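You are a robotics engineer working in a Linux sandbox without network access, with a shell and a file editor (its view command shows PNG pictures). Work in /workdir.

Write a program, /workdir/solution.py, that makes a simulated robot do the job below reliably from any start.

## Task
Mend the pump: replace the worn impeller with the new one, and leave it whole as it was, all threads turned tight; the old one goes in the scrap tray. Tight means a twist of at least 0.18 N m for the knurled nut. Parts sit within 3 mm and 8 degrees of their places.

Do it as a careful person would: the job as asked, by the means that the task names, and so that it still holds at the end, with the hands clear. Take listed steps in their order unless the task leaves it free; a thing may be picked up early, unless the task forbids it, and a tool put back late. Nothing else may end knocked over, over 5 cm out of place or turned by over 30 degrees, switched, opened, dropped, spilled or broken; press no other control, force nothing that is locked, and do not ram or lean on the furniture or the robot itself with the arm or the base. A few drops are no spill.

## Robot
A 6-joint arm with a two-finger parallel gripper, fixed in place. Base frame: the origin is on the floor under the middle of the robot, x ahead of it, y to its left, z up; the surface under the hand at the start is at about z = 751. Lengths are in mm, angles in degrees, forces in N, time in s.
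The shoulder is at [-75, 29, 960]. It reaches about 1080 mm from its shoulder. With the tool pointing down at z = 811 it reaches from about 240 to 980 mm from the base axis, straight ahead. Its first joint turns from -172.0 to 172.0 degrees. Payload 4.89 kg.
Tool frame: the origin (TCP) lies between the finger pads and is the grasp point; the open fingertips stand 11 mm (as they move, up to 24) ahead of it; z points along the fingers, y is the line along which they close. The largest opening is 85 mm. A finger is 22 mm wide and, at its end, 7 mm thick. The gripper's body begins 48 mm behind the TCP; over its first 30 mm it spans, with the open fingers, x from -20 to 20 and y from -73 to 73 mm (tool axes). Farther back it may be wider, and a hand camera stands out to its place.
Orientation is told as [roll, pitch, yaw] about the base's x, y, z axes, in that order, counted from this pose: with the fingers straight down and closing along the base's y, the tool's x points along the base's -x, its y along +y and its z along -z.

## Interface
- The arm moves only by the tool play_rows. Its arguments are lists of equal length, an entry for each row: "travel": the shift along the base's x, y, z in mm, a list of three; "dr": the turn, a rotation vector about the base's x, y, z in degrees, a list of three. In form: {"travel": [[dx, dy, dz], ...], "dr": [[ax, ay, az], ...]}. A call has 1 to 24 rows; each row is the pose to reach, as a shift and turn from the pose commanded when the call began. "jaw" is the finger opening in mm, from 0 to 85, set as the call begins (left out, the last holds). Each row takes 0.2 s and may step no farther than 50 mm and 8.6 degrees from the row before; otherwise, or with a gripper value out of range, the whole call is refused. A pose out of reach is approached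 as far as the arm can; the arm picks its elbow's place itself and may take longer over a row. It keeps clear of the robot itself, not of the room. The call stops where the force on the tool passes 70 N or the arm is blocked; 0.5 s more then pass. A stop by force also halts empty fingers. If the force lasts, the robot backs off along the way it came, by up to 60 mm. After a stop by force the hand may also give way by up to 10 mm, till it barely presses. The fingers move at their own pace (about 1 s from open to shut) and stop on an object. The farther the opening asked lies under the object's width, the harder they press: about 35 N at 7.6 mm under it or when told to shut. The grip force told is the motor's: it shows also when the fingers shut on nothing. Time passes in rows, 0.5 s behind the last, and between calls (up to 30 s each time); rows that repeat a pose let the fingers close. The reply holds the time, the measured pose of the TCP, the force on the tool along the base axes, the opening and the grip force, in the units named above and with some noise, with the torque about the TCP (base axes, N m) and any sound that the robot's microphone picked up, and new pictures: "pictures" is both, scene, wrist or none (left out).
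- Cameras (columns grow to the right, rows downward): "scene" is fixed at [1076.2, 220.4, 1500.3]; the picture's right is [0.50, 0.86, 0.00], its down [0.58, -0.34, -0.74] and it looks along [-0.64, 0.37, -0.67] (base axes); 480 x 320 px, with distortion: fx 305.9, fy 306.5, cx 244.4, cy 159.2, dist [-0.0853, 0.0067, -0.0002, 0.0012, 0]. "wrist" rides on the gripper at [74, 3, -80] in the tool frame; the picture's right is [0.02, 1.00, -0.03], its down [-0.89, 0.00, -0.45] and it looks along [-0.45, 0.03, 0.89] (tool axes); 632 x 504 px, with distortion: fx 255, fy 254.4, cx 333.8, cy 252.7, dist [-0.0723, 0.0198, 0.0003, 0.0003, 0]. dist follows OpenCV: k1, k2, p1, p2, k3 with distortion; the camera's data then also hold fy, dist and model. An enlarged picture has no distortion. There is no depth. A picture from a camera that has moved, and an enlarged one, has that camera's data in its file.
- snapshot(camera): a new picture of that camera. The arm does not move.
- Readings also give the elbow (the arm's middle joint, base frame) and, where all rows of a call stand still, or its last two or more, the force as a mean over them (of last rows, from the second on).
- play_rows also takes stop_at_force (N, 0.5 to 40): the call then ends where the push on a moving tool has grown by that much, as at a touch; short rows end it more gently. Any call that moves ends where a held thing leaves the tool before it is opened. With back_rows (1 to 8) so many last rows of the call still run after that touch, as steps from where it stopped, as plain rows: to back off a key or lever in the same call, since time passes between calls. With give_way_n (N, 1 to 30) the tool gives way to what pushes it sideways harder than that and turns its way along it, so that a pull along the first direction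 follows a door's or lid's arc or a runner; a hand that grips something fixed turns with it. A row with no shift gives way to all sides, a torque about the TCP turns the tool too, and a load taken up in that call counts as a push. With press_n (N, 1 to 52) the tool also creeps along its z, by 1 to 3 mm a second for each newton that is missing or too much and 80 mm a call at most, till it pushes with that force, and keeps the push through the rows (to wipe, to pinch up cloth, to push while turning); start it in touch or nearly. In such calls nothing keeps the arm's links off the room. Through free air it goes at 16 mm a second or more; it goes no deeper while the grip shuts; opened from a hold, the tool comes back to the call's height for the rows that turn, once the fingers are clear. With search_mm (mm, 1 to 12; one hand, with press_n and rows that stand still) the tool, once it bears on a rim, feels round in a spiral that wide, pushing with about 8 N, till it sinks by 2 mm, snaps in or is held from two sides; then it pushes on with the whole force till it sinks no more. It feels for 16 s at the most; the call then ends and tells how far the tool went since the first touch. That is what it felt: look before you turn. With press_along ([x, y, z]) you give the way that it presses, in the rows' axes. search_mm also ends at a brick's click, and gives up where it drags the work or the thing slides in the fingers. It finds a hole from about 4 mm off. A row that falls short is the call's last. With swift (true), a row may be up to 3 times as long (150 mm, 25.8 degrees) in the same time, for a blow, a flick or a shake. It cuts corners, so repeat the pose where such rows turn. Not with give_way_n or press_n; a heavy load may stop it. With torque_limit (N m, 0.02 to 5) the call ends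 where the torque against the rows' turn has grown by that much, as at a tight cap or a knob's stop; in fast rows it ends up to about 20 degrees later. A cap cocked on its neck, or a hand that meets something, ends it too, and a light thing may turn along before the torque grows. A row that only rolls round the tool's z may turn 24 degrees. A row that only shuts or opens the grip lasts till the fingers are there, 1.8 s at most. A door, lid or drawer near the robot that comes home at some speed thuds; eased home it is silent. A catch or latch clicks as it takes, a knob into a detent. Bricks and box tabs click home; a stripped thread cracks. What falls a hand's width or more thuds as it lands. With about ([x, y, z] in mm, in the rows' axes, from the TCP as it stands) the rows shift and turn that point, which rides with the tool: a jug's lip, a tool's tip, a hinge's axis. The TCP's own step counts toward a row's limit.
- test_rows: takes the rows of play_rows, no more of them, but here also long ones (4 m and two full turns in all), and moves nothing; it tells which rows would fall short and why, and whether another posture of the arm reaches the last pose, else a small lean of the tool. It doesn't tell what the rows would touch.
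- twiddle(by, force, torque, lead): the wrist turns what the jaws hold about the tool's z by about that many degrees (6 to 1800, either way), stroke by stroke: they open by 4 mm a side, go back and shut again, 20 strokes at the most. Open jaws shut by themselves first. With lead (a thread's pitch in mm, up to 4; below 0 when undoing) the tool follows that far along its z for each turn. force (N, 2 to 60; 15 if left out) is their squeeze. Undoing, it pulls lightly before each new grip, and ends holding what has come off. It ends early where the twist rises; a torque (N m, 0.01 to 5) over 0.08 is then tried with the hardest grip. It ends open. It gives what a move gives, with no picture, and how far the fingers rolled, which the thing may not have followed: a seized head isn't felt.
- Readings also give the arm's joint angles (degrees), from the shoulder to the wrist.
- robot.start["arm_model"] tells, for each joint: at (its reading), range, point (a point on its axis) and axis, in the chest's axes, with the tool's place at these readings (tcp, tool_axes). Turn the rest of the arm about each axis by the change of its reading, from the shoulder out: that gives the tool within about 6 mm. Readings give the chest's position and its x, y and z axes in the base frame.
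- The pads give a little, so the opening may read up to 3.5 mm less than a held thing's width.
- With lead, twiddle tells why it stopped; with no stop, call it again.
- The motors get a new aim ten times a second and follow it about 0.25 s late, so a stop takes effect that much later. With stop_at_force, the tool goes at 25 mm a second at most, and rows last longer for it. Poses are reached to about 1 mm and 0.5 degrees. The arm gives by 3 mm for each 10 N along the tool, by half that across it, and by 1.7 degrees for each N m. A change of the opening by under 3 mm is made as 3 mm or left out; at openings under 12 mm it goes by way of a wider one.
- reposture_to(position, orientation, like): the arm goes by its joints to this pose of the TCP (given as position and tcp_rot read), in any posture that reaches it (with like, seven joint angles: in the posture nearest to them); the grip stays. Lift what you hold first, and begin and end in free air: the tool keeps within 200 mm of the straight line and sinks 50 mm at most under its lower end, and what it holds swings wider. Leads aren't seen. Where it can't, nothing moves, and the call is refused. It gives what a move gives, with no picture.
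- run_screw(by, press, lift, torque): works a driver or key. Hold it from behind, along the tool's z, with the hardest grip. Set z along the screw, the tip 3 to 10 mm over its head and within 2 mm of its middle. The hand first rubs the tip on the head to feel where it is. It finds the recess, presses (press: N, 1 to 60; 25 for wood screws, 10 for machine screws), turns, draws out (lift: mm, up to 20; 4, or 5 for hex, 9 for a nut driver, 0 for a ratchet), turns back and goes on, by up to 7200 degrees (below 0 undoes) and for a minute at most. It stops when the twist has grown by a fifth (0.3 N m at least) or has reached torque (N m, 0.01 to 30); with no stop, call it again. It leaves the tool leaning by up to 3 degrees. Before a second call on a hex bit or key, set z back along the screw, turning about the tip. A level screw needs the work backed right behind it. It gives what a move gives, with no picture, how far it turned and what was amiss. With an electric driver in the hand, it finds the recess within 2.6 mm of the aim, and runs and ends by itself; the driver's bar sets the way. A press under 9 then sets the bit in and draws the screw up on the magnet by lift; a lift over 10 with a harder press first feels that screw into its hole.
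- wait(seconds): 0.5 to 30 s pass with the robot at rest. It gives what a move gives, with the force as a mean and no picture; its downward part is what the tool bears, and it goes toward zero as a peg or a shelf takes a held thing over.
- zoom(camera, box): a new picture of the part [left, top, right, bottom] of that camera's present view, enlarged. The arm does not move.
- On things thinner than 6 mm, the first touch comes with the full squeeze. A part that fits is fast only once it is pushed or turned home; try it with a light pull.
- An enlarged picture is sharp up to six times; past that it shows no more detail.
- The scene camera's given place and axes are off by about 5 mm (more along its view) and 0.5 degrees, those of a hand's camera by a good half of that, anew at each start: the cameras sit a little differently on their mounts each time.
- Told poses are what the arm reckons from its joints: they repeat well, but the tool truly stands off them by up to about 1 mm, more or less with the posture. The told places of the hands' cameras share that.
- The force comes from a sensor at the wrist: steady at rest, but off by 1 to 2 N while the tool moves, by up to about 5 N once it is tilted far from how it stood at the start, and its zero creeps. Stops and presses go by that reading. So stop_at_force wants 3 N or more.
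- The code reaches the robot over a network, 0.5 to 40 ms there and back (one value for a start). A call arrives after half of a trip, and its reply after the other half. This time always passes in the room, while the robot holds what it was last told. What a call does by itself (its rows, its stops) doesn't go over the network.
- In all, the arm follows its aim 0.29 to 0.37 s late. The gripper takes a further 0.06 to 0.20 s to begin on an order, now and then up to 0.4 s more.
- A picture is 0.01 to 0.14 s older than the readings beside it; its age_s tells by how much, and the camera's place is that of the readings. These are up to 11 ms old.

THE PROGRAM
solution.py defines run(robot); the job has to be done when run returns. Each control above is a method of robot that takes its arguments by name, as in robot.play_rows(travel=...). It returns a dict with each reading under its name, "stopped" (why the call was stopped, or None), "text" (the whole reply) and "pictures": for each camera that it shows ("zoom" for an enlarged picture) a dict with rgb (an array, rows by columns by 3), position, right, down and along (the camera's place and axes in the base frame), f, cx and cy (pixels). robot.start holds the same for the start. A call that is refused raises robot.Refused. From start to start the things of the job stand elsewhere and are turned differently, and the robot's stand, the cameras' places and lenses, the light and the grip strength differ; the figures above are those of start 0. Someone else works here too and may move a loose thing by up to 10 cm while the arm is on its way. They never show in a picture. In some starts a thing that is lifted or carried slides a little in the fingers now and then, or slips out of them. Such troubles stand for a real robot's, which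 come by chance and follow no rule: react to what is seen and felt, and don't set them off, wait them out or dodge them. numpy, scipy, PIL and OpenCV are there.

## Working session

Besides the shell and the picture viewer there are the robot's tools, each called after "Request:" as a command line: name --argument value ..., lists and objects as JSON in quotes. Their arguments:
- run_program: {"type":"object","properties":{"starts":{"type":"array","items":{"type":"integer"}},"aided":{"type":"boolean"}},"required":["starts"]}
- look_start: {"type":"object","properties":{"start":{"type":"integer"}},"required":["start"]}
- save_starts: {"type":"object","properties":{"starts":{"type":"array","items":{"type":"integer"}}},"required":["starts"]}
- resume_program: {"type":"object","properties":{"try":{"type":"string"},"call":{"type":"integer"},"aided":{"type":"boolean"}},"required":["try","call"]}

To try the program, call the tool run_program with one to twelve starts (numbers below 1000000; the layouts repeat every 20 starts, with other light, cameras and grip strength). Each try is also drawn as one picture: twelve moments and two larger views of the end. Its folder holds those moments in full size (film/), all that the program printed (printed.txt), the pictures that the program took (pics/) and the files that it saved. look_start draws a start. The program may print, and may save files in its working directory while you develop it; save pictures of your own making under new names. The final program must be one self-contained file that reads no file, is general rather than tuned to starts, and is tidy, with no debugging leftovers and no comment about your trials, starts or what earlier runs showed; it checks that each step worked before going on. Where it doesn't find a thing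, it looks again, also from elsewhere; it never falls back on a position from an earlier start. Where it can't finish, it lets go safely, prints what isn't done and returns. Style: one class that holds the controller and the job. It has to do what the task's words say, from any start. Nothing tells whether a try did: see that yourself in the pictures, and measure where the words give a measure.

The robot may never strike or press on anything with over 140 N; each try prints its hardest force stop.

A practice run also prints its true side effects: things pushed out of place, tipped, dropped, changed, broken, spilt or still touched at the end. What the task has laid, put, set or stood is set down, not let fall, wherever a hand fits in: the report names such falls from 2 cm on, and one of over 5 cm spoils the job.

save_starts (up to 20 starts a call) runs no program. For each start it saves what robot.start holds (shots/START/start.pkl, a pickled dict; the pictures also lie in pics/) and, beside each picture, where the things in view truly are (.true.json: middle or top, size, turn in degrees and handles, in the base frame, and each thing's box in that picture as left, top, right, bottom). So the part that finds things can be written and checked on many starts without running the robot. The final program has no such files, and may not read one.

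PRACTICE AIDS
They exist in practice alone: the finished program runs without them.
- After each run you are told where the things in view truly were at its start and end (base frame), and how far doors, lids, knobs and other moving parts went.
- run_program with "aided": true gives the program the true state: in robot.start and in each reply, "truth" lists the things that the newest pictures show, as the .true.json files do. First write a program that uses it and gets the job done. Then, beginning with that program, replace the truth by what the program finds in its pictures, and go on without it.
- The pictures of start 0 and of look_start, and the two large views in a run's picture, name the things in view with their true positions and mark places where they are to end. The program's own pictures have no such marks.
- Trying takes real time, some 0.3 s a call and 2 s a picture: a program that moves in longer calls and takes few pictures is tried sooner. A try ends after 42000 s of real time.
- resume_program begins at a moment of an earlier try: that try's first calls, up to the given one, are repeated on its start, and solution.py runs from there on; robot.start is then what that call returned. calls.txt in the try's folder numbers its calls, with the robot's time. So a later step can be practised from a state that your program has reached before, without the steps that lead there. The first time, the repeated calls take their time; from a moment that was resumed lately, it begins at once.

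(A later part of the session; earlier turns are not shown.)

```bash
cd /workdir && sed -n 1,420p src/40_job.py
```

```text
# ---------------------------------------------------------------- the job

FOUND = 0.42            # share of a model's edges that a picture has to bear out
SNUG, TIGHT = 0.17, 0.26
WRIST_SWING = 160.0
UPRIGHT_SPREAD = (3, 3, 3, 0.01, 0.01, 3)
FREE_SPREAD = (3, 3, 3, 4, 4, 4)


class PumpRepair:
    """Controller and job. A step that goes wrong raises RuntimeError and is begun again."""

    def __init__(self, robot):
        self.robot = robot
        self.reading = robot.start
        self.arm = self.measure_arm(robot.start)
        self.mount_error = np.zeros(6)
        self.scale = 1.0
        self.pump = self.seat = self.tray = None
        self.table = ROUGH_TABLE_HEIGHT
        self.nuts, self.parts = [], []
        self.cover = self.worn = self.new = None
        self.held = self.in_hand = None

    # ------------------------------------------------------------ arm

    @staticmethod
    def measure_arm(start):
        model = start["arm_model"]
        points, axes, tcp = (np.array(model[key], float) for key in ("point", "axis", "tcp"))
        links = np.cross([points[3] - points[1], points[4] - points[3]], axes[1])
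        return SimpleNamespace(shoulder=points[0] + start["chest position"],
                               length=np.linalg.norm(links, axis=1).sum(),
                               sideways=abs((tcp - points[0]) @ axes[1]),
                               wrist=abs((points[6] - points[5]) @ axes[5]),
                               hand=abs((tcp - points[5]) @ axes[6]))

    @property
    def tool(self):
        turn = Rotation.from_euler("xyz", self.reading["tcp_rot"], degrees=True)
        return frame(turn.as_matrix() @ FINGERS_DOWN, self.reading["position"])

    @property
    def wrist_angle(self):
        return self.reading["joint angles"][-1]

    def outward_yaw(self, position):
        """The hand's yaw at which its last joint is centred; the camera then faces away from the robot."""
        offset = position - self.arm.shoulder
        return bearing(offset) - np.degrees(np.arcsin(min(self.arm.sideways / np.hypot(*offset[:2]), 1)))

    def wrist_angle_at(self, pose):
        return wrapped(self.outward_yaw(pose[:3, 3]) - bearing(pose[:3, 1]) + 90)

    def spare_reach(self, pose):
        wrist = pose[:3, 3] - self.arm.hand * pose[:3, 2]
        along_wrist = unit(np.cross(pose[:3, 2], heading(self.outward_yaw(wrist) + 90)))
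        return self.arm.length - 8 - np.linalg.norm(wrist - self.arm.wrist * along_wrist - self.arm.shoulder)

    def within_reach(self, pose):
        """The pose, drawn in towards the robot as far as is needed."""
        inward = -heading(bearing(pose[:3, 3] - self.arm.shoulder))
        for _ in range(150):
            if self.spare_reach(pose) >= 0:
                break
            pose = shifted(pose, 3 * inward)
        return pose

    def play(self, shifts, turns, **options):
        """Plays rows and tells whether a touch or twist that was asked for stopped them."""
        self.reading = self.robot.play_rows(travel=np.asarray(shifts, float).tolist(),
                                            dr=np.asarray(turns, float).tolist(), **options)
        stopped = self.reading["stopped"]
        if self.held:
            self.held.pose = self.tool @ self.in_hand
            if self.reading["finger_gap"] < 0.4 * self.held.width:
                part, self.held = self.held, None
                raise RuntimeError(f"the {part.name} slipped out of the fingers")
        if stopped and not options.keys() & {"stop_at_force", "torque_limit", "press_n"}:
            raise RuntimeError(f"the arm was stopped ({stopped})")
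        return bool(stopped)

    def rest(self, rows=1, **options):
        return self.play(np.zeros((rows, 3)), np.zeros((rows, 3)), **options)

    def move(self, goal, step=35.0, **options):
        """Goes straight to a pose, step mm a row at most, and tells whether it was stopped."""
        start = self.tool
        shift, turn = goal[:3, 3] - start[:3, 3], rotation_vector(goal[:3, :3] @ start[:3, :3].T)
        count = int(np.ceil(max(np.linalg.norm(shift) / step, np.linalg.norm(turn) / 8, 1)))
        for done in range(0, count, 24):
            shares = np.arange(1, min(24, count - done) + 1)[:, None] / count
            if self.play(shares * shift, shares * turn, **options):
                return True
        return False

    def settle(self, goal):
        """Works off what a move in free air has fallen short by."""
        for _ in range(3):
            error = np.linalg.inv(goal) @ self.tool
            if np.linalg.norm(error[:3, 3]) < 0.45 and np.linalg.norm(rotation_vector(error[:3, :3])) < 0.5:
                return
            self.move(goal, step=10)

    def feel_to(self, goal, step=2.0, force=5):
        """Moves gently to a pose and tells whether the hand touched something first."""
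        return self.move(goal, step=step, stop_at_force=force)

    def rise(self, height, step=10.0):
        self.move(self.within_reach(shifted(self.tool, height * UP)), step=step)

    def roll(self, angle, advance=0.0, step=23.0, **options):
        """Turns about the tool's z (clockwise from above if positive) while advancing along it."""
        axis, count = self.tool[:3, 2], int(np.ceil(abs(angle) / step))
        for done in range(0, count, 24):
            shares = np.arange(1, min(24, count - done) + 1)[:, None] / count
            if self.play(shares * advance * axis, shares * angle * axis, **options):
                return True
        return False

    def clear_height(self):
        """The TCP's height at which the hand and what it holds pass over the pump."""
        if self.pump is None:
            return ROUGH_TABLE_HEIGHT + 330
        return self.pump[2, 3] + KNOB_TOP * self.scale + 50

    def travel(self, goal):
        """Goes up, across and down to a pose."""
        height = max(self.clear_height(), goal[2, 3])
        swing = self.wrist_angle_at(goal) - self.wrist_angle
        if level_distance(goal[:3, 3], self.tool[:3, 3]) > 30 or abs(swing) > 30:
            if self.tool[2, 3] < self.clear_height() - 5:
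                self.rise(self.clear_height() - self.tool[2, 3], step=30)
            if abs(swing) > 70:
                self.roll(np.clip(self.wrist_angle_at(goal), -165, 165) - self.wrist_angle)
            self.swing_round(goal)
            if goal[2, 3] < height - 5:
                self.move(self.within_reach(shifted(goal, (height - goal[2, 3]) * UP)))
        self.move(goal, step=25)

    def swing_round(self, goal):
        """Turns the whole arm until a straight line to the goal keeps well off the robot."""
        pivot = frame(position=self.arm.shoulder)
        angle = bearing(goal[:3, 3] - self.arm.shoulder) - bearing(self.tool[:3, 3] - self.arm.shoulder)
        for _ in range(int(abs(angle) // 50)):
            self.move(pivot @ upright((0, 0, 0), np.copysign(45, angle)) @ np.linalg.inv(pivot) @ self.tool)

    def set_jaw(self, gap):
        if abs(self.reading["finger_gap"] - gap) > 2:
            self.rest(jaw=float(min(gap, 85)))

    # ------------------------------------------------------------ seeing

    def look(self, centre=None, radius=None):
        """A wrist picture: the whole view, or enlarged on a ball round centre."""
        self.rest()
        if centre is None:
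            picture = self.robot.snapshot(camera="wrist")["pictures"]["wrist"]
        else:
            picture = self.robot.zoom(camera="wrist", box=self.zoom_box(centre, radius))["pictures"]["zoom"]
        view = remounted(make_view(picture, self.tool, self.reading["finger_gap"]), self.mount_error)
        if self.held:
            view.screens.append((self.held.pose, self.held.model.solids + (0, 0, 2, -1, 8)))
        return view

    def zoom_box(self, centre, radius):
        start = self.robot.start
        lens = start["pictures"]["wrist"]
        turn = Rotation.from_euler("xyz", start["tcp_rot"], degrees=True).as_matrix()
        as_at_start = apply(frame(turn @ FINGERS_DOWN, start["position"]) @ np.linalg.inv(self.tool), centre)
        offset = as_at_start - lens["position"] - turn @ FINGERS_DOWN @ self.mount_error[:3]
        depth = max(offset @ lens["along"], 20)
        slope = np.array([offset @ lens["right"], offset @ lens["down"]]) / depth
        square = slope @ slope
        pixel = slope * (1 + lens["dist"][0] * square + lens["dist"][1] * square ** 2) * lens["f"]
        size = np.array(lens["rgb"].shape[1::-1])
        half = size / 2 * np.clip(2 * radius * lens["f"] * np.sqrt(1 + square) / depth / size[1], 1 / 6, 1)
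        middle = np.clip(pixel + (lens["cx"], lens["cy"]), half, size - half)
        return [int(round(value)) for value in (*(middle - half), *(middle + half))]

    def hover(self, point, height, back=0.0, turn=0.0):
        """Takes the hand to a height over a point, set back towards the camera's side."""
        yaw = self.outward_yaw(point) + turn
        self.travel(self.within_reach(pointing_down(np.append(point[:2], height) - back * heading(yaw), yaw)))

    def on_pump(self, point):
        return apply(self.pump, np.asarray(point) * self.scale)

    def pump_model(self, changes=(0, 0, 0)):
        if not self.cover.on_pump:
            return open_pump_model(self.scale)
        return closed_pump_model(self.scale, [nut.lift + change if nut.on_pump else None
                                              for nut, change in zip(self.nuts, changes)])

    def discover_pump(self):
        """Finds the pump roughly: where the scene camera suggests, else anywhere within reach."""
        scene = make_view(self.robot.snapshot(camera="scene")["pictures"]["scene"])
        ahead = bearing(self.tool[:3, 3] - self.arm.shoulder)
        sweep = [self.arm.shoulder + 680 * heading(yaw) for yaw in sorted(range(-120, 121, 20),
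                                                                          key=lambda yaw: abs(yaw - ahead))]
        self.set_jaw(85)
        for place, radius in [(p, 70) for p in pump_candidates(scene, 3)] + [(p, 220) for p in sweep]:
            self.hover(place, self.clear_height(), back=-20)
            found = self.pump_in_view(self.look(), place, radius, 4.0)
            found = self.pump_in_view(self.look(found[0][:3, 3], 105), found[0][:3, 3], 12, 2.0)
            if found[1] > FOUND + 0.08:
                return found[0], found[2]
        raise RuntimeError("the pump is nowhere to be seen")

    @staticmethod
    def pump_in_view(view, place, radius, step):
        fits = []
        for scale in np.arange(0.92, 1.21, 0.04):
            guess = upright(np.append(place[:2], ROUGH_TABLE_HEIGHT + BOARD_THICKNESS + HOUSING_HEIGHT * scale))
            fits.append((*best_fit(view, closed_pump_model(scale, (1, 1, 1)), guess, radius, (4, 4, 8, 0.01, 0.01, 4),
                                   yaws=np.arange(0, 120, 1.25 * step), step=step), scale))
        return max(fits, key=lambda fit: fit[1])

    def survey(self):
        """Measures the pump's place and scale, and how the wrist camera sits, from several sides."""
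        self.pump, self.mount_error = None, np.zeros(6)
        self.pump, self.scale = self.discover_pump()
        model, views, poses = closed_pump_model(self.scale, (1, 1, 1)), [], []
        for turn, above in ((0, 90), (-110, 25), (110, 25), (20, 15)):
            self.hover(self.pump[:3, 3], self.clear_height() + above, back=-30, turn=turn)
            views.append(self.look(self.on_pump(12 * UP), 88 * self.scale))
            pose, share = best_fit(views[-1], model, self.pump, 16, UPRIGHT_SPREAD, rises=range(-20, 21, 4), step=2.0)
            if share < FOUND:
                raise RuntimeError("the pump is not where it was seen")
            poses.append(pose)
        self.set_jaw(26)
        lifts = self.calibrate(views, poses, self.look(apply(self.tool, (8, 0, 5)), 32))
        self.turn_to_outlet(views[0])
        self.table = self.pump[2, 3] - HOUSING_HEIGHT * self.scale - BOARD_THICKNESS
        self.nuts = [make_part(f"{which} nut", "nut", self.scale) for which in ("first", "second", "third")]
        self.cover = make_part("cover", "cover", self.scale)
        self.worn = make_part("worn impeller", "impeller", self.scale)
        self.new = make_part("new impeller", "impeller", self.scale)
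        self.parts = [*self.nuts, self.cover, self.worn, self.new]
        for part in self.parts:
            part.on_pump = part is not self.new
        for nut, stud in zip(self.nuts, STUDS):
            nut.stud, nut.lift = stud, float(np.mean(lifts))

    def calibrate(self, views, poses, pads_view):
        """Solves for the camera's mounting error, the pump's pose and scale, and the nuts' lifts."""
        marks = np.vstack([STUDS + (PLATE + NUT_TOP) * UP, -STUDS * 0.85 + PLATE * UP])
        pads = pads_model(pads_view.gap)

        def pump(x):
            return nudged(self.pump, np.array([*x[6:9], 0, 0, x[9]]))

        def mark_misses(x):
            points = apply(pump(x), marks * (self.scale + x[10]))
            misses = [project(remounted(view, x[:6]), points) - project(view, apply(pose, marks * self.scale))
                      for view, pose in zip(views, poses)]
            return np.concatenate([np.ravel(misses), x[:6] / (4, 4, 0.01, 0.4, 0.4, 0.4)])

        def arrange(change):
            x = rough + change
            model = closed_pump_model(self.scale + x[10], x[11:])
            return [(altered(remounted(pads_view, x[:6]), tool=None), pads, pads_view.tool),
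                    *[(remounted(view, x[:6]), model, pump(x)) for view in views]]

        rough = np.append(least_squares(mark_misses, np.zeros(11), loss="soft_l1").x, np.ones(3))
        view, _, tool = arrange(0)[0]
        seen, _ = best_fit(view, pads, tool, 0, (0.3, 0.3, 2, 0.01, 0.01, 0.01), rises=np.arange(-12, 12, 0.5), step=0.7)
        rough[[2, 8]] += np.array([1, -1]) * (seen[2, 3] - tool[2, 3])
        change, shares = fit_edges(arrange, (1, 1, 1, 0.3, 0.3, 0.3, 1, 1, 2, 1, 0.02, 1, 1, 1),
                                   reaches=(1.2, 0.8, 0.5, 0.4, 0.4))
        if min(shares) < FOUND:
            raise RuntimeError("the views of the pump do not agree")
        x = rough + change
        self.mount_error, self.pump, self.scale = x[:6], pump(x), self.scale + x[10]
        return x[11:]

    def turn_to_outlet(self, view):
        """Of the three turns that the studs allow, takes the one that puts the outlet pipe on blue."""
        pipe = np.array([[radius * heading(OUTLET_BEARING + side) - 10 * UP for radius in (70, 80, 90)]
                         for side in (-4, 0, 4)]) * self.scale
        self.pump = max((self.pump @ upright((0, 0, 0), yaw) for yaw in (0, 120, 240)),
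                        key=lambda pose: blueness(colours_at(view, apply(pose, pipe))).mean())

    def sight_pump(self):
        """Measures anew where the pump stands and how high its nuts sit."""
        if not self.held:
            self.set_jaw(max(self.reading["finger_gap"], 40))
        for above, turn in ((0, 0), (110, 0), (110, 70), (110, -70)):
            if above:
                self.hover(self.pump[:3, 3], self.clear_height() + above, back=-50, turn=turn)
                view = self.look()
                pose, share = best_fit(view, self.pump_model(), self.pump, 140, (4, 4, 0.01, 0.01, 0.01, 4),
                                       yaws=range(-60, 60, 4), step=2.5)
                if share < 0.7 * FOUND:
                    continue
                self.pump = pose
            self.hover(self.pump[:3, 3], self.clear_height() + 10, back=-60 if self.held else -35, turn=turn)
            if self.refit_pump(self.look(self.on_pump(10 * UP), 80 * self.scale)):
                return
        raise RuntimeError("the pump is not to be seen")

    def refit_pump(self, view):
        rough, _ = best_fit(view, self.pump_model(), self.pump, 6, (3, 3, 0.01, 0.01, 0.01, 3), yaws=range(-6, 7, 2))
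        x, (share,) = fit_edges(lambda x: [(view, self.pump_model(x[6:]), nudged(rough, x))],
                                (1, 1, 0.01, 0.01, 0.01, 1, 2, 2, 2), reaches=(1.2, 0.8, 0.5, 0.4))
        if share < FOUND:
            return False
        self.pump = nudged(rough, x)
        for nut, change in zip(self.nuts, x[6:]):
            nut.lift += change
        for part in self.parts:
            if part.on_pump:
                part.pose = self.home_of(part)
        return True

    def home_of(self, part):
        """The pose of a part in its place on the pump."""
        if part.kind == "nut":
            return upright(self.on_pump(part.stud + (PLATE + part.lift) * UP))
        if part.kind == "cover":
            return self.pump
        return self.pump @ (frame(position=SHAFT_FOOT * self.scale * UP) if self.seat is None else self.seat)

    def sight(self, part, guess, radius=8, rises=(0,), any_yaw=False):
        """Looks closely for a part near a guessed pose. Returns its pose, or None."""
        view = self.look(apply(guess, part.top / 2 * UP), part.radius + radius + 4)
        if part is self.held:
            view.screens = []
        yaws = range(0, part.period, 3) if any_yaw else range(-9, 10, 3)
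        spread = FREE_SPREAD if part.period else (*FREE_SPREAD[:5], 0.01)
        pose, share = best_fit(view, part.model, guess, radius, spread, yaws if part.period else (0,), rises,
                               step=1.5 if part.period else 1.0)
        if share < FOUND:
            return None
        if part.kind == "impeller":
            disc = apply(pose, circle(25 * self.scale, VANE_TOP * self.scale, 40)[0])
            rgb = np.median(colours_at(view, disc[None, ~behind_hand(view, disc)]), (0, 1))
            if (redness(rgb) > 0.22 or rgb.max() < 70) != (part is self.worn):
                return None
            bore = make_model(bore_edges(), scale=self.scale)
            pose = max((pose @ upright((0, 0, 0), yaw) for yaw in (0, 45)),
                       key=lambda turned: trace_edges(view, bore, turned, 0.7)[3].sum())
        return pose

    def find(self, part):
        """Finds a loose part: where it was last, else from above, there and all round the pump."""
        self.set_jaw(max(part.width + 24, self.reading["finger_gap"]))
        if part.pose is not None and part.pose[2, 3] < self.table + 30:
            self.hover(part.pose[:3, 3], self.clear_height(), back=-20)
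            pose = self.sight(part, part.pose)
            if pose is not None:
                part.pose = pose
                return
        centre = self.pump[:3, 3]
        outward = self.outward_yaw(centre)
        places = [centre + 200 * heading(outward + turn) for turn in (-60, -120, 180, 120, 60, 0)]
        self.set_jaw(85)
        for place in ([] if part.pose is None else [part.pose[:3, 3]]) + places:
            self.hover(place, self.clear_height() + 40, back=-30)
            places = disc_grid(np.append(place[:2], self.table + BOARD_THICKNESS / 2), 170, 2.0)
            yaws = range(0, 45 if part.kind == "impeller" else max(part.period, 1), 5)
            others = [other.pose[:3, 3] for other in self.parts
                      if other is not part and other.kind == part.kind and other.pose is not None]
            for guess in likely_poses(self.look(), part.model, [rotation(yaw * UP) for yaw in yaws], places, 2.0, 5):
                if any(level_distance(guess[:3, 3], other) < 12 for other in others):
                    continue
                pose = self.sight(part, guess, radius=6, rises=(-5, 0, 5, 10), any_yaw=True)
                if pose is not None:
                    if part.pose is not None and part.period:
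                        turn = bearing(part.pose[:3, 0]) - bearing(pose[:3, 0])
                        pose = pose @ upright((0, 0, 0), turn - wrapped(turn, part.period))
                    part.pose = pose
                    return
        raise RuntimeError(f"the {part.name} is nowhere to be seen")

    def find_tray(self):
        """Finds the scrap tray, and measures it from straight above."""
        centre = self.pump[:3, 3]
        around = [centre + 170 * heading(self.outward_yaw(centre) + turn) for turn in (120, 180, -120, 60, -60)]
        rim = self.table + BOARD_THICKNESS + TRAY_RIM
        for place in ([] if self.tray is None else [self.tray[0]]) + around:
            for _ in range(3):
                self.hover(place, self.clear_height() + 40, back=-90 if self.held else -60)
                tray = red_tray(self.look(), np.append(place[:2], rim))
                if tray is None:
                    break
                if level_distance(tray[0], place) < 15:
                    self.tray = tray
                    return
                place = tray[0]
        raise RuntimeError("the scrap tray is nowhere to be seen")

    def obstacles(self, but):
        """Upright cylinders (x, y, radius, top) round all that is known to stand about, but one part."""
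        rim, scale = self.pump[2, 3], self.scale
        things = [(*self.pump[:2, 3], 73 * scale, rim + KNOB_TOP * scale)]
        things += [(*self.on_pump(radius * heading(OUTLET_BEARING))[:2], 17 * scale, rim) for radius in (72, 93)]
        things += [(*part.pose[:2, 3], part.radius, part.pose[2, 3] + part.top) for part in self.parts
                   if part is not but and part.pose is not None and not part.on_pump]
        if self.tray is not None and but is not self.worn:
            things.append((*self.tray[0][:2], 0.68 * self.tray[1], self.tray[0][2]))
        return things

    def free_spot(self, part):
        """Looks for bare table near the pump, on the robot's side, with room for a part and the hand."""
        centre = np.append(self.pump[:2, 3], self.table)
        inward = -heading(bearing(centre - self.arm.shoulder))
        self.hover(centre + 100 * inward, self.clear_height() + 70)
        step = 4
        points = level_map(centre, 420, step)
        distance = level_distance(points, centre)
        near_side = (points - centre) @ inward > 0.25 * distance
        clutter = clutter_map(self.look(), points, near_side & (distance > 130) & (distance < 280))
        for x, y, radius, _ in self.obstacles(part):
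            clutter[level_distance(points, (x, y)) < radius + 5] = 3
        cost = np.abs(distance - 190) / 1000 + 10 * ~(near_side & (distance > 170) & (distance < 320))
        for room, weight in ((max(part.radius + 15, 45), 4), (max(part.radius + 35, 65), 0.5)):
            disc = cv2.getStructuringElement(cv2.MORPH_ELLIPSE, (2 * int(room / step) + 1,) * 2)
            cost += weight * cv2.filter2D(clutter, -1, disc / disc.sum())
        return points[np.unravel_index(cost.argmin(), cost.shape)]
```

```bash
cd /workdir && sed -n '421,$p' src/40_job.py; cat dev/wrap.py dev/build.sh dev/lib.py
```

```text
    # ------------------------------------------------------------ handling

    def clearance(self, pose, gap, part):
        points = apply(pose, hand_points(gap))
        return min(np.hypot(np.maximum(level_distance(points, (x, y)) - radius, 0),
                            np.maximum(points[:, 2] - top, 0)).min()
                   for x, y, radius, top in self.obstacles(part))

    @staticmethod
    def grip_on(part, yaw, lean=0.0):
        """The tool's pose in the part's frame when it pinches the part, leaning about its closing line."""
        attitude = rotation(yaw * UP) @ FINGERS_DOWN @ rotation((0, lean, 0))
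        depth = (part.depth - 11 * abs(np.sin(np.radians(lean)))) / np.cos(np.radians(lean))
        return frame(attitude, part.pinch * UP - (fingertip(part.width) - depth) * attitude[:, 2])

    def choose_grip(self, part):
        """The most upright grip that is within reach and keeps the hand off other things."""
        def cost(option):
            pose = part.pose @ self.grip_on(part, *option)
            room = 25 if part.on_pump else min(self.clearance(pose, part.width + 16, part), 25)
            short = max(-self.spare_reach(shifted(pose, 35 * UP)), 0)
            wrist = abs(self.wrist_angle_at(pose))
            return 50 * short + 0.4 * (25 - room) ** 2 + 4 * abs(option[1]) + 0.1 * wrist + 500 * (wrist > 150)

        return self.grip_on(part, *min(product(part.grip_yaws, range(0, -36, -4)), key=cost))

    def grasp(self, part):
        """Sets the fingers round a part, looking again on the way, and shuts them."""
        part.pose = self.levelled(part.pose)
        grip = self.choose_grip(part)
        self.set_jaw(part.width + 16)
        self.travel(shifted(part.pose @ grip, 35 * UP))
        pose = self.sight(part, part.pose, rises=(-3, 0, 3))
        if pose is None:
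            raise RuntimeError(f"the {part.name} is no longer where it was seen")
        part.pose = self.levelled(pose)
        goal = part.pose @ grip
        self.settle(shifted(goal, (part.top - part.pinch + part.depth + 4) * UP))
        if self.feel_to(goal, step=4) and self.tool[2, 3] > goal[2, 3] + 2.5:
            raise RuntimeError(f"the fingers met something above the {part.name}")
        self.settle(goal)
        self.shut_on(part)
        self.hold(part)

    @staticmethod
    def levelled(pose):
        """The pose stood exactly upright, if it is so as nearly as can be seen."""
        return upright(pose[:3, 3], bearing(pose[:3, 0])) if tilt_of(pose) < 3 else pose

    def shut_on(self, part):
        self.rest(jaw=0)
        if abs(self.reading["finger_gap"] - part.width + 1) > 4:
            self.set_jaw(part.width + 16)
            raise RuntimeError(f"the fingers did not close on the {part.name}")

    def hold(self, part):
        self.held, self.in_hand = part, np.linalg.inv(self.tool) @ part.pose

    def check_hold(self):
        """Measures how the held part sits in the fingers, and tells how far it has slid."""
        part, before = self.held, self.in_hand
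        pose = self.sight(part, part.pose, radius=5, rises=range(-10, 5, 2))
        if pose is None:
            raise RuntimeError(f"the {part.name} is not to be seen in the fingers")
        part.pose = pose
        self.hold(part)
        return np.linalg.norm(self.in_hand[:3, 3] - before[:3, 3])

    def release(self):
        part, self.held = self.held, None
        self.rest(jaw=float(part.width + 14))

    def carrying_pose(self, target, yaws=(0,)):
        """The tool's pose that brings the held part to a target, turned by the handiest of some yaws."""
        poses = [target @ upright((0, 0, 0), yaw) @ np.linalg.inv(self.in_hand) for yaw in yaws]
        return min(poses, key=lambda pose: abs(self.wrist_angle_at(pose)))

    def set_down(self, spot, lowest):
        """Lowers the held part, upright, until it rests on what is at spot, or as low as lowest."""
        part = self.held
        self.travel(shifted(self.carrying_pose(upright(spot), range(0, 360, 5)), 50 * UP))
        self.check_hold()
        goal = self.carrying_pose(upright(spot, bearing(part.pose[:3, 0])))
        self.settle(shifted(goal, 48 * UP))
        touched = self.feel_to(shifted(goal, 8 * UP), step=5)
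        if not (touched or self.feel_to(shifted(goal, (lowest - spot[2] - 8) * UP))):
            raise RuntimeError(f"there is nothing under the {part.name}")
        if part.pose[2, 3] > spot[2] + 4:
            raise RuntimeError(f"something is in the way under the {part.name}")
        self.release()
        self.rise(35)
        pose = self.sight(part, part.pose)
        if pose is None or tilt_of(pose) > 12:
            raise RuntimeError(f"the {part.name} does not stand where it was set down")
        part.pose = pose

    def park(self, spot=None):
        self.set_down(self.free_spot(self.held) if spot is None else spot, self.table)

    def fetch(self, part):
        """Ends with a loose part held squarely; one that is held askew is set down and taken again."""
        for _ in range(3):
            if self.held is not part:
                self.find(part)
                self.grasp(part)
                self.rise(25)
            self.check_hold()
            pinch = apply(self.in_hand, part.pinch * UP)
            if tilt_of(self.in_hand) > 173 and abs(pinch[0]) < 5 and pinch[2] < fingertip(part.width) - 1:
                return
            self.park()
        raise RuntimeError(f"the {part.name} does not sit squarely in the fingers")

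    def line_up(self, target, height, yaws=(0,)):
        """Brings the held part exactly to a height over a target. Returns the tool's pose at the target."""
        self.travel(shifted(self.carrying_pose(target, yaws), (height + 12) * UP))
        for _ in range(3):
            slid = self.check_hold()
            goal = self.carrying_pose(target, yaws)
            near = abs(self.tool[2, 3] - goal[2, 3] - height) < 3
            self.settle(shifted(goal, height * UP))
            if near and slid < 1:
                break
        return goal

    # ------------------------------------------------------------ threads

    def nut_grip(self, nut, wrist_angle):
        home = self.home_of(nut)
        return home @ self.grip_on(nut, self.outward_yaw(home[:3, 3]) - wrist_angle)

    def reach_for_nut(self, nut, wrist_angle):
        """Sets the open fingers round a nut on its stud."""
        self.sight_pump()
        goal = self.nut_grip(nut, wrist_angle)
        self.set_jaw(nut.width + 14)
        self.travel(shifted(goal, 25 * UP))
        self.settle(shifted(goal, 22 * UP))
        if self.feel_to(goal, step=4) and self.tool[2, 3] > goal[2, 3] + 2.5:
            raise RuntimeError(f"the fingers met something above the {nut.name}")

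    def regrip_nut(self, nut, wrist_angle):
        """Opens, swings the wrist back and shuts on the nut again."""
        self.set_jaw(nut.width + 12)
        if abs(wrist_angle - self.wrist_angle) > 3:
            self.roll(wrist_angle - self.wrist_angle)
        self.settle(pointing_down(self.nut_grip(nut, 0)[:3, 3], self.reading["tcp_rot"][2]))
        self.shut_on(nut)

    def turn_nut(self, nut, angle, **options):
        """Turns the gripped nut, following its thread. Tells whether its twist stopped the turn."""
        before = self.wrist_angle
        stopped = self.roll(angle, angle / 360 * THREAD_PITCH * self.scale, **options)
        turns = (self.wrist_angle - before) / 360
        nut.lift = float(np.clip(nut.lift - turns * THREAD_PITCH, 0, THREAD_LENGTH))
        return stopped

    def comes_free(self):
        """Pulls lightly on the gripped nut and tells whether it follows."""
        start = self.tool
        if not self.feel_to(shifted(start, 5 * UP), step=1.0, force=4):
            return self.tool[2, 3] > start[2, 3] + 3.5
        return False

    def unscrew(self, nut):
        self.reach_for_nut(nut, WRIST_SWING)
        for _ in range(12):
            self.regrip_nut(nut, WRIST_SWING)
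            if nut.lift < 0.5:
                self.turn_nut(nut, -30, step=6)
            self.turn_nut(nut, -WRIST_SWING - self.wrist_angle)
            nut.pose = self.home_of(nut)
            self.in_hand = np.linalg.inv(self.tool) @ nut.pose
            if nut.lift > THREAD_LENGTH - 0.3 and self.comes_free():
                self.held, nut.on_pump = nut, False
                self.rise(16, step=3)
                return
        raise RuntimeError(f"the {nut.name} does not come off")

    def put_on_stud(self, nut):
        self.fetch(nut)
        self.sight_pump()
        nut.lift = THREAD_LENGTH
        home, yaws = self.home_of(nut), range(0, 360, 5)
        free = (STUD_TOP - PLATE - THREAD_LENGTH) * self.scale
        self.travel(shifted(self.carrying_pose(home, yaws), (free + 30) * UP))
        stud = upright(self.on_pump(nut.stud))
        view = self.look(stud[:3, 3] + 12 * UP, 20)
        seen, share = best_fit(view, stud_model(self.scale, view.camera[:3, 3] - stud[:3, 3]), stud, 1.5,
                               (1, 1, 0.01, 0.01, 0.01, 0.01), step=0.5)
        if share > FOUND:
            home = shifted(home, seen[:3, 3] - stud[:3, 3])
        goal = self.line_up(home, free + 4, yaws)
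        self.lower_onto(goal, free)
        nut.on_pump = True
        self.release()

    def lower_onto(self, goal, length):
        """Lowers the held part over a pin of this length, feeling round for it if the part lands on top."""
        if not self.feel_to(shifted(goal, -5 * UP), step=1.5):
            raise RuntimeError(f"the {self.held.name} met nothing at its place")
        if self.tool[2, 3] > goal[2, 3] + length / 2:
            self.rest(12, press_n=8, search_mm=3, press_along=[0, 0, -1])
        if self.tool[2, 3] > goal[2, 3] + length / 2:
            raise RuntimeError(f"the {self.held.name} does not go down into its place")

    def run_down(self, nut):
        """Turns a nut that sits on its stud down to its seat, slowly over the last turn."""
        for _ in range(13):
            self.regrip_nut(nut, -WRIST_SWING)
            push = {"press_n": 4} if nut.lift > THREAD_LENGTH - 0.5 else {}
            quick = min((nut.lift - 0.8) / THREAD_PITCH * 360, 2 * WRIST_SWING)
            stopped = quick > 20 and self.turn_nut(nut, quick, torque_limit=0.1, **push)
            if not stopped and self.wrist_angle < WRIST_SWING - 20:
                stopped = self.turn_nut(nut, WRIST_SWING - self.wrist_angle, step=7, torque_limit=0.1)
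            if stopped and self.twist_up(nut, SNUG):
                return
        raise RuntimeError(f"the {nut.name} does not come to its seat")

    def twist_up(self, nut, twist):
        """Turns a nut on in small steps until it resists with this twist. Tells whether it does."""
        self.regrip_nut(nut, min(self.wrist_angle, WRIST_SWING - 60))
        zero = []
        for _ in range(3):
            self.rest()
            zero.append(self.reading["ft_torque"][2])
        twists = [0.0]
        for _ in range(25):
            self.roll(2)
            twists.append(self.reading["ft_torque"][2] - np.mean(zero))
            if np.mean(twists[-2:]) >= twist:
                return True
        return False

    def leave_nut(self, nut):
        self.set_jaw(nut.width + 14)
        self.rise(25)

    # ------------------------------------------------------------ steps

    def find_the_rest(self):
        self.find(self.new)
        self.find_tray()

    def take_off(self, part):
        """Takes a nut or the cover off the pump and lays it on the table."""
        spot = None
        if part.on_pump:
            spot = self.free_spot(part)
            if part.kind == "nut":
                self.unscrew(part)
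            else:
                self.sight_pump()
                self.grasp(part)
                if self.feel_to(shifted(self.tool, (STUD_TOP * self.scale + 6) * UP), step=2.5, force=12):
                    self.release()
                    raise RuntimeError("the cover sticks on its studs")
                part.on_pump = False
        elif self.held is not part:
            self.fetch(part)
        self.park(spot)

    def pull_worn_impeller(self):
        worn = self.worn
        self.sight_pump()
        pose = self.sight(worn, self.home_of(worn), radius=3, rises=range(0, 16, 3), any_yaw=True)
        if pose is None:
            worn.on_pump = self.seat is None
            raise RuntimeError("the worn impeller is not to be seen in the pump")
        worn.pose = pose
        if self.seat is None:
            seat = np.linalg.inv(self.pump) @ pose
            self.seat = upright(seat[2, 3] * UP, bearing(seat[:3, 0]))
        self.grasp(worn)
        self.rise((STUD_TOP - SHAFT_FOOT) * self.scale + 8, step=3)
        worn.on_pump = False

    def scrap_worn_impeller(self):
        if self.worn.on_pump:
            self.pull_worn_impeller()
        elif self.held is not self.worn:
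            self.fetch(self.worn)
        self.find_tray()
        self.set_down(self.tray[0] + (TRAY_FLOOR - TRAY_RIM) * UP, self.table + TRAY_FLOOR)
        self.check_scrap()

    def check_scrap(self):
        self.find_tray()
        self.find(self.worn)
        if level_distance(self.worn.pose[:3, 3], self.tray[0]) > 0.3 * self.tray[1] or tilt_of(self.worn.pose) > 12:
            raise RuntimeError("the worn impeller is not in the tray")

    def fit_new_impeller(self):
        new = self.new
        if new.on_pump:
            self.grasp(new)
        else:
            self.fetch(new)
            self.sight_pump()
            goal = self.line_up(self.home_of(new), (STUD_TOP - SHAFT_FOOT) * self.scale + 3, range(0, 360, 90))
            self.feel_to(shifted(goal, (SHAFT_LENGTH * self.scale + 4) * UP), step=4)
            self.settle(shifted(goal, (self.tool[2, 3] - goal[2, 3]) * UP))
            self.feel_to(shifted(goal, -3 * UP), step=1.5)
            if self.tool[2, 3] - goal[2, 3] > (SHAFT_LENGTH - 3) * self.scale:
                raise RuntimeError("the new impeller does not go onto the shaft")
            new.on_pump = True
        for force in (20, 35, 48):
            self.rest(12, press_n=force, press_along=[0, 0, -1])
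            pose = self.sight(new, self.home_of(new), radius=2, rises=range(0, 20, 2))
            if force > 20 and pose is not None and pose[2, 3] < self.home_of(new)[2, 3] + 0.7:
                break
        self.release()
        self.rise(40)
        self.sight_pump()
        self.check_home(new)

    def check_home(self, part):
        home = self.home_of(part)
        pose = self.sight(part, home, radius=4, rises=range(0, 22, 3))
        if pose is None:
            part.on_pump = False
            raise RuntimeError(f"the {part.name} is not to be seen in its place")
        part.pose, error = pose, np.linalg.inv(home) @ pose
        turned = wrapped(bearing(error[:3, 0]), part.period)
        if np.linalg.norm(error[:3, 3]) > 1.8 or tilt_of(error) > 4 or abs(turned) > 6:
            raise RuntimeError(f"the {part.name} is not home")

    def refit_cover(self):
        self.fetch(self.cover)
        self.sight_pump()
        studs = STUD_TOP * self.scale
        self.lower_onto(self.line_up(self.pump, studs + 5), studs)
        self.release()
        self.rise(40)
        self.check_home(self.cover)
        self.cover.on_pump = True

    def screw_on(self, nut):
        if nut.on_pump:
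            self.reach_for_nut(nut, -WRIST_SWING)
        else:
            self.put_on_stud(nut)
        self.run_down(nut)
        self.leave_nut(nut)
        self.sight_pump()
        if nut.lift > 0.8:
            self.unscrew(nut)
            raise RuntimeError(f"the {nut.name} jammed above its seat")

    def tighten(self, nut):
        self.reach_for_nut(nut, 0)
        tight = self.twist_up(nut, TIGHT)
        self.leave_nut(nut)
        if not tight:
            raise RuntimeError(f"the {nut.name} is not tight")

    # ------------------------------------------------------------ the whole

    def plan(self):
        """The steps in their order, each with the words for it."""
        def for_nuts(words, action):
            return [(f"{words} nut {i + 1}", lambda i=i: action(self.nuts[i])) for i in range(len(STUDS))]

        return [("find the pump", self.survey),
                ("find the new impeller and the tray", self.find_the_rest),
                *for_nuts("take off", self.take_off),
                ("take off the cover", lambda: self.take_off(self.cover)),
                ("put the worn impeller in the tray", self.scrap_worn_impeller),
                ("fit the new impeller", self.fit_new_impeller),
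                ("put the cover back", self.refit_cover),
                *for_nuts("screw on", self.screw_on),
                *for_nuts("tighten", self.tighten)]

    def attempt(self, words, action, tries=6):
        for _ in range(tries):
            try:
                action()
                return True
            except (RuntimeError, self.robot.Refused) as trouble:
                print(f"{words}: {trouble}")
                self.back_off()
        return False

    def back_off(self):
        """Gets the hand clear, letting go first of anything that is fast on the pump."""
        try:
            if self.held and self.held.on_pump:
                self.release()
            elif not self.held and self.reading["gripper_force"] > 5:
                self.set_jaw(self.reading["finger_gap"] + 14)
            self.rise(max(self.clear_height() - self.tool[2, 3], 0))
        except (RuntimeError, self.robot.Refused) as trouble:
            print(f"backing off: {trouble}")

    def run(self):
        steps = self.plan()
        while steps and self.attempt(*steps[0]):
            steps.pop(0)
        if self.held:
            self.attempt("let go", lambda: self.held and self.park())
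        self.back_off()
        print("Not done: " + "; ".join(words for words, _ in steps) if steps else "The pump is mended.")


def run(robot):
    PumpRepair(robot).run()


# ======== development wrapper ========
import pickle as _pk, time as _tm, traceback as _tb
np.set_printoptions(precision=2, suppress=True, linewidth=200)
_LOG = []
def _log(*a): _LOG.append(' '.join(str(x) for x in a))
def _ps(p): return 'None' if p is None else '%s yaw %.1f tilt %.1f' % (p[:3,3], bearing(p[:3,0]), tilt_of(p))
class _Rec:
    def __init__(s, r): s._r = r; s.start = r.start; s.Refused = r.Refused; s.calls = []; s.truth = None; s.npic = 0
    def __getattr__(s, name):
        def call(**kw):
            try: rep = getattr(s._r, name)(**kw)
            except s.Refused as e:
                _log('   REFUSED', name, e); s.calls.append((name, kw, str(e))); raise
            slim = dict(rep); slim['pictures'] = {k: {a: b for a, b in v.items() if a != 'rgb'} for k, v in (rep.get('pictures') or {}).items()}
            s.calls.append((name, kw, slim))
            if slim['pictures']: s.truth = rep.get('truth'); s.npic += 1; _log('  c%d' % len(s.calls), name, 'pic', s.npic, kw.get('box', ''))
            else:
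                extra = [l for l in rep['text'].split('\n') if not l.startswith(('t:', 'position', 'tcp_rot', 'contact_f', 'ft_t', 'finger_gap', 'gripper_f', 'joint', 'elbow', 'chest', 'mean force', 'truth'))]
                _log('  c%d' % len(s.calls), 't', rep['t'], len(kw.get('travel', [])), np.round(kw['travel'][-1], 1), np.round(kw['dr'][-1], 1), {k: v for k, v in kw.items() if k not in ('travel', 'dr')} or '', '->', rep['position'], rep['tcp_rot'], 'j', rep['joint angles'][-1], 'F', rep['contact_force'], 'Tz', rep['ft_torque'][2], 'gap', rep['finger_gap'], rep['gripper_force'], ' | '.join(e[:150] for e in extra))
            return rep
        return call
def _hook(job, rec):
    def wrap(name, after=None):
        f = getattr(job, name, None)
        if f is None: return
        def g(*a, **k):
            _log('>', name, *[getattr(x, 'name', x if isinstance(x, (str, float, int)) else '') for x in a])
            try: r = f(*a, **k)
            except RuntimeError as e:
                _log('!', name, e); raise
            if after: _log('<', name, after(r, *a))
            return r
        setattr(job, name, g)
    def truth(part, pose):
        if pose is None or not rec.truth: return ''
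        c = apply(pose, part.top/2*UP); key = {'nut': 'nut', 'cover': 'cover'}.get(part.kind, part.name)
        T = [t for t in rec.truth if key in t['name']]
        if not T: return ''
        t = min(T, key=lambda t: np.linalg.norm(c-t['centre'])); tc = np.array(t['centre'])
        if part.kind == 'cover': tc = tc - 9.6*job.scale*heading(t['yaw']+90)
        return 'ERR %s yaw %.1f tilt %s' % (c-tc, wrapped(bearing(pose[:3,0])-t['yaw'], part.period or 1e-9), t['tilt'])
    wrap('sight', lambda r, part, *a: '%s %s %s' % (part.name, _ps(r), truth(part, r)))
    wrap('survey', lambda r: 'mount %s scale %.4f pump %s table %.1f' % (job.mount_error, job.scale, _ps(job.pump), job.table))
    wrap('sight_pump', lambda r: '%s lifts %s' % (_ps(job.pump), np.array([n.lift for n in job.nuts])))
    wrap('find_tray', lambda r: job.tray); wrap('free_spot', lambda r, p: r); wrap('comes_free', lambda r: r); wrap('twist_up', lambda r, *a: r)
    wrap('check_hold', lambda r: 'slid %.2f in_hand %s' % (r, _ps(job.in_hand)))
    for n in 'attempt find grasp set_down fetch line_up unscrew put_on_stud lower_onto run_down check_home back_off search right_up'.split(): wrap(n)
    global best_fit
    bf = best_fit
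    def best_fit(view, model, guess, *a, **k):
        t = _tm.process_time(); r = bf(view, model, guess, *a, **k); _log('    fit pic', rec.npic, 'n', len(model.points), _ps(r[0]), 'share %.2f' % r[1], '%.1fs' % (_tm.process_time()-t))
        rec.fits.append(dict(pic=rec.npic, model=model, guess=guess, pose=r[0], share=r[1], camera=view.camera, tool=view.tool, gap=view.gap, screens=view.screens, a=a, k=k, truth=rec.truth)); return r
def run(robot):
    rec = _Rec(robot); rec.fits = []; job = PumpRepair(rec); _hook(job, rec)
    try: _main(job, rec)
    except Exception: print(_tb.format_exc()[-900:])
    finally:
        _pk.dump(dict(start=robot.start, calls=rec.calls, fits=rec.fits), open('rec.pkl', 'wb')); open('log.txt', 'w').write('\n'.join(_LOG)+'\n')
def _main(job, rec): job.run()
#!/bin/bash
# build.sh final | dev [extra files]
cd /workdir; cat src/*.py > solution.py
if [ "$1" != final ]; then shift; cat dev/wrap.py "$@" >> solution.py; fi
python3 -m py_compile solution.py && wc -l solution.py
import glob, pickle, sys, time
from PIL import Image
for _f in sorted(glob.glob('/workdir/src/*.py')): exec(compile(open(_f).read(), _f, 'exec'))
np.set_printoptions(precision=2, suppress=True, linewidth=200)
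def load(path):
    d = pickle.load(open(path, 'rb'))
    tool = frame(Rotation.from_euler('xyz', d['rot'], degrees=True).as_matrix() @ FINGERS_DOWN, d['pos'])
    v = make_view(d['pic'], tool, d['gap']); v.truth = d.get('truth'); v.name = path
    return v
def tru(v, name): return [t for t in v.truth if t['name'] == name]
def draw(view, items, gain=1.0):
    im = np.clip(255*(view.rgb/255)**(1/gain), 0, 255).astype(np.uint8).copy()
    for model, pose in items:
        vis = visible(view, model, pose)
        for p, ok in zip(project(view, apply(pose, model.points)), vis):
            if np.abs(p).max() < 5000 and ok: cv2.circle(im, tuple(np.round(p*8).astype(int)), 9, (0,255,0), -1, cv2.LINE_AA, 3)
    cv2.putText(im, getattr(view,'name','')[-34:], (3,14), 0, 0.5, (255,255,0), 1)
    return im
def sheet(ims, cols=3, w=632, out='/workdir/pics/m.png'):
    ims = [cv2.resize(i, (w, int(i.shape[0]*w/i.shape[1])), interpolation=cv2.INTER_AREA) for i in ims]; h = max(i.shape[0] for i in ims)
    M = np.zeros((h*((len(ims)+cols-1)//cols), w*cols, 3), np.uint8)
    for k, i in enumerate(ims): M[k//cols*h:k//cols*h+i.shape[0], k%cols*w:k%cols*w+w] = i
    Image.fromarray(M).save(out)
def corr(view, c):
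    m = np.linalg.inv(view.tool) @ view.camera
    return SimpleNamespace(**{**vars(view), 'camera': view.tool @ nudged(m, c)})
def ortho(view, pose, z, half, ppm):
    g = (np.arange(int(2*half*ppm))+0.5)/ppm-half; X, Y = np.meshgrid(g, -g)
    uv = project(view, apply(pose, np.stack([X, Y, np.full(X.shape, z)], -1)))
    return sample(view.rgb, uv[...,0], uv[...,1]).astype(np.uint8)
def cal0(s):
    C = pickle.load(open('/workdir/dev/cal.pkl','rb')); c = C[s][:6].copy(); c[2] = C[s][8]; return c
SC = {0:1.002,3:1.130,7:1.134,8:1.091,9:1.079,11:.981,12:1.023,17:1.004}
```

```bash
cd /workdir && dev/build.sh dev && nproc
```

```text
1405 solution.py
2
```

Request:
run_program --starts '[0,3,8,17]' --aided true

```text
start 0: the program ran to its end; ended at 486 s after 570 calls; force stops 0; side effects: none; picture: runs/010_start0/film.png
truly, at the start (base frame, mm): new impeller middle [770.0, 536.0, 774.0], turned 128.0 degrees; intake cover middle [581.0, 623.0, 884.0], turned -13.0 degrees; knurled nut middle [592.0, 673.0, 883.0], turned 173.0 degrees; knurled nut middle [521.0, 596.0, 883.0], turned 60.0 degrees; knurled nut middle [623.0, 573.0, 883.0], turned -31.0 degrees; scrap top [392.0, 569.0, 763.0], turned 46.0 degrees
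truly, at the end (base frame, mm): new impeller middle [770.0, 536.0, 774.0], turned 128.0 degrees; intake cover middle [581.0, 623.0, 884.0], turned -13.0 degrees; knurled nut middle [675.0, 450.0, 759.0], turned 5.0 degrees; knurled nut middle [521.0, 596.0, 889.0], turned 133.0 degrees; knurled nut middle [623.0, 573.0, 883.0], turned -31.0 degrees; scrap top [393.0, 569.0, 763.0], turned 46.0 degrees; spare sump pump middle [600.0, 617.0, 825.0], turned -13.0 degrees; pump work board middle [568.0, 623.0, 755.0], turned -2.0 degrees; sump pump leaflet middle [546.0, 846.0, 884.0], turned 2.0 degrees; scrap tray middle [393.0, 569.0, 770.0], turned 46.0 degrees
take off nut 2: the second nut slipped out of the fingers
take off nut 2: the second nut is nowhere to be seen
take off nut 2: the second nut is nowhere to be seen
take off nut 2: the second nut is nowhere to be seen
take off nut 2: the second nut is nowhere to be seen
take off nut 2: the second nut is nowhere to be seen
Not done: take off nut 2; take off nut 3; take off the cover; put the worn impeller in the tray; fit the new impeller; put the cover back; screw on nut 1; screw on nut 2; screw on nut 3; tighten nut 1; tighten nut 2; tighten nut 3

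start 3: the program ran to its end; ended at 979 s after 763 calls; force stops 0; side effects: none; picture: runs/010_start3/film.png
truly, at the start (base frame, mm): new impeller middle [688.0, 646.0, 781.0], turned 90.0 degrees; intake cover middle [501.0, 636.0, 905.0], turned 16.0 degrees; knurled nut middle [485.0, 691.0, 905.0], turned 119.0 degrees; knurled nut middle [457.0, 576.0, 905.0], turned 127.0 degrees; knurled nut middle [570.0, 610.0, 905.0], turned 151.0 degrees; scrap top [346.0, 625.0, 769.0], turned 3.0 degrees
truly, at the end (base frame, mm): intake cover middle [502.0, 636.0, 905.0], turned 16.0 degrees; knurled nut middle [486.0, 691.0, 904.0], turned -52.0 degrees; knurled nut middle [458.0, 577.0, 904.0], turned -99.0 degrees; knurled nut middle [571.0, 610.0, 904.0], turned -64.0 degrees; worn impeller middle [350.0, 629.0, 785.0], turned 10.0 degrees; scrap top [347.0, 625.0, 769.0], turned 3.0 degrees; spare sump pump middle [524.0, 640.0, 838.0], turned 16.0 degrees; pump work board middle [522.0, 635.0, 761.0], turned 6.0 degrees; sump pump leaflet middle [487.0, 856.0, 889.0], turned 3.0 degrees; scrap tray middle [347.0, 625.0, 776.0], turned 3.0 degrees
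The pump is mended.

start 8: the program ran to its end; ended at 2138 s after 1431 calls; force stops 0; side effects: none; picture: runs/010_start8/film.png
truly, at the start (base frame, mm): new impeller middle [798.0, 503.0, 776.0], turned 174.0 degrees; intake cover middle [584.0, 588.0, 895.0], turned -11.0 degrees; knurled nut middle [595.0, 642.0, 895.0], turned 124.0 degrees; knurled nut middle [520.0, 556.0, 896.0], turned 3.0 degrees; knurled nut middle [632.0, 535.0, 894.0], turned -11.0 degrees; scrap top [430.0, 575.0, 764.0], turned -94.0 degrees
truly, at the end (base frame, mm): intake cover middle [592.0, 591.0, 895.0], turned -12.0 degrees; knurled nut middle [603.0, 644.0, 894.0], turned 134.0 degrees; knurled nut middle [493.0, 416.0, 760.0], turned 7.0 degrees; knurled nut middle [598.0, 390.0, 760.0], turned -180.0 degrees; worn impeller middle [435.0, 579.0, 779.0], turned 0.0 degrees; scrap top [433.0, 576.0, 764.0], turned -94.0 degrees; spare sump pump middle [612.0, 584.0, 831.0], turned -12.0 degrees; scrap tray middle [433.0, 576.0, 770.0], turned -94.0 degrees; pump work board middle [591.0, 591.0, 755.0], turned -2.0 degrees
fit the new impeller: the new impeller slipped out of the fingers
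screw on nut 2: the second nut jammed above its seat
screw on nut 2: the second nut jammed above its seat
screw on nut 2: the second nut jammed above its seat
screw on nut 2: the second nut jammed above its seat
screw on nut 2: the second nut jammed above its seat
screw on nut 2: the second nut jammed above its seat
Not done: screw on nut 2; screw on nut 3; tighten nut 1; tighten nut 2; tighten nut 3

start 17: the program ran to its end; ended at 1070 s after 954 calls; force stops 0; side effects: none; picture: runs/010_start17/film.png
truly, at the start (base frame, mm): new impeller middle [889.0, 500.0, 777.0], turned -21.0 degrees; intake cover middle [649.0, 545.0, 887.0], turned -18.0 degrees; knurled nut middle [665.0, 593.0, 886.0], turned 128.0 degrees; knurled nut middle [587.0, 523.0, 886.0], turned -18.0 degrees; knurled nut middle [686.0, 491.0, 887.0], turned 158.0 degrees; scrap top [476.0, 536.0, 767.0], turned 6.0 degrees
truly, at the end (base frame, mm): intake cover middle [650.0, 544.0, 887.0], turned -18.0 degrees; knurled nut middle [780.0, 650.0, 766.0], turned 24.0 degrees; knurled nut middle [575.0, 360.0, 762.0], turned -178.0 degrees; knurled nut middle [754.0, 332.0, 762.0], turned 80.0 degrees; worn impeller middle [478.0, 539.0, 781.0], turned -5.0 degrees; scrap top [476.0, 536.0, 767.0], turned 6.0 degrees; spare sump pump middle [668.0, 537.0, 828.0], turned -18.0 degrees; pump work board middle [636.0, 524.0, 758.0], turned -6.0 degrees; sump pump leaflet middle [582.0, 760.0, 887.0], turned -1.0 degrees; scrap tray middle [476.0, 536.0, 773.0], turned 6.0 degrees; yellow t-shirt middle [1112.0, 607.0, 789.0], its own corners (two of the hem, then the upper outer ends) [[1178.0, 628.0, 756.0], [1122.0, 586.0, 755.0], [1004.0, 629.0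, 755.0], [1100.0, 655.0, 755.0]], the middle of its top edge [1098.0, 629.0, 818.0], 17% lying open
take off nut 1: the first nut slipped out of the fingers
screw on nut 1: the first nut jammed above its seat
screw on nut 1: the first nut slipped out of the fingers
screw on nut 1: the first nut is nowhere to be seen
screw on nut 1: the first nut is nowhere to be seen
screw on nut 1: the first nut is nowhere to be seen
screw on nut 1: the first nut is nowhere to be seen
Not done: screw on nut 1; screw on nut 2; screw on nut 3; tighten nut 1; tighten nut 2; tighten nut 3
```

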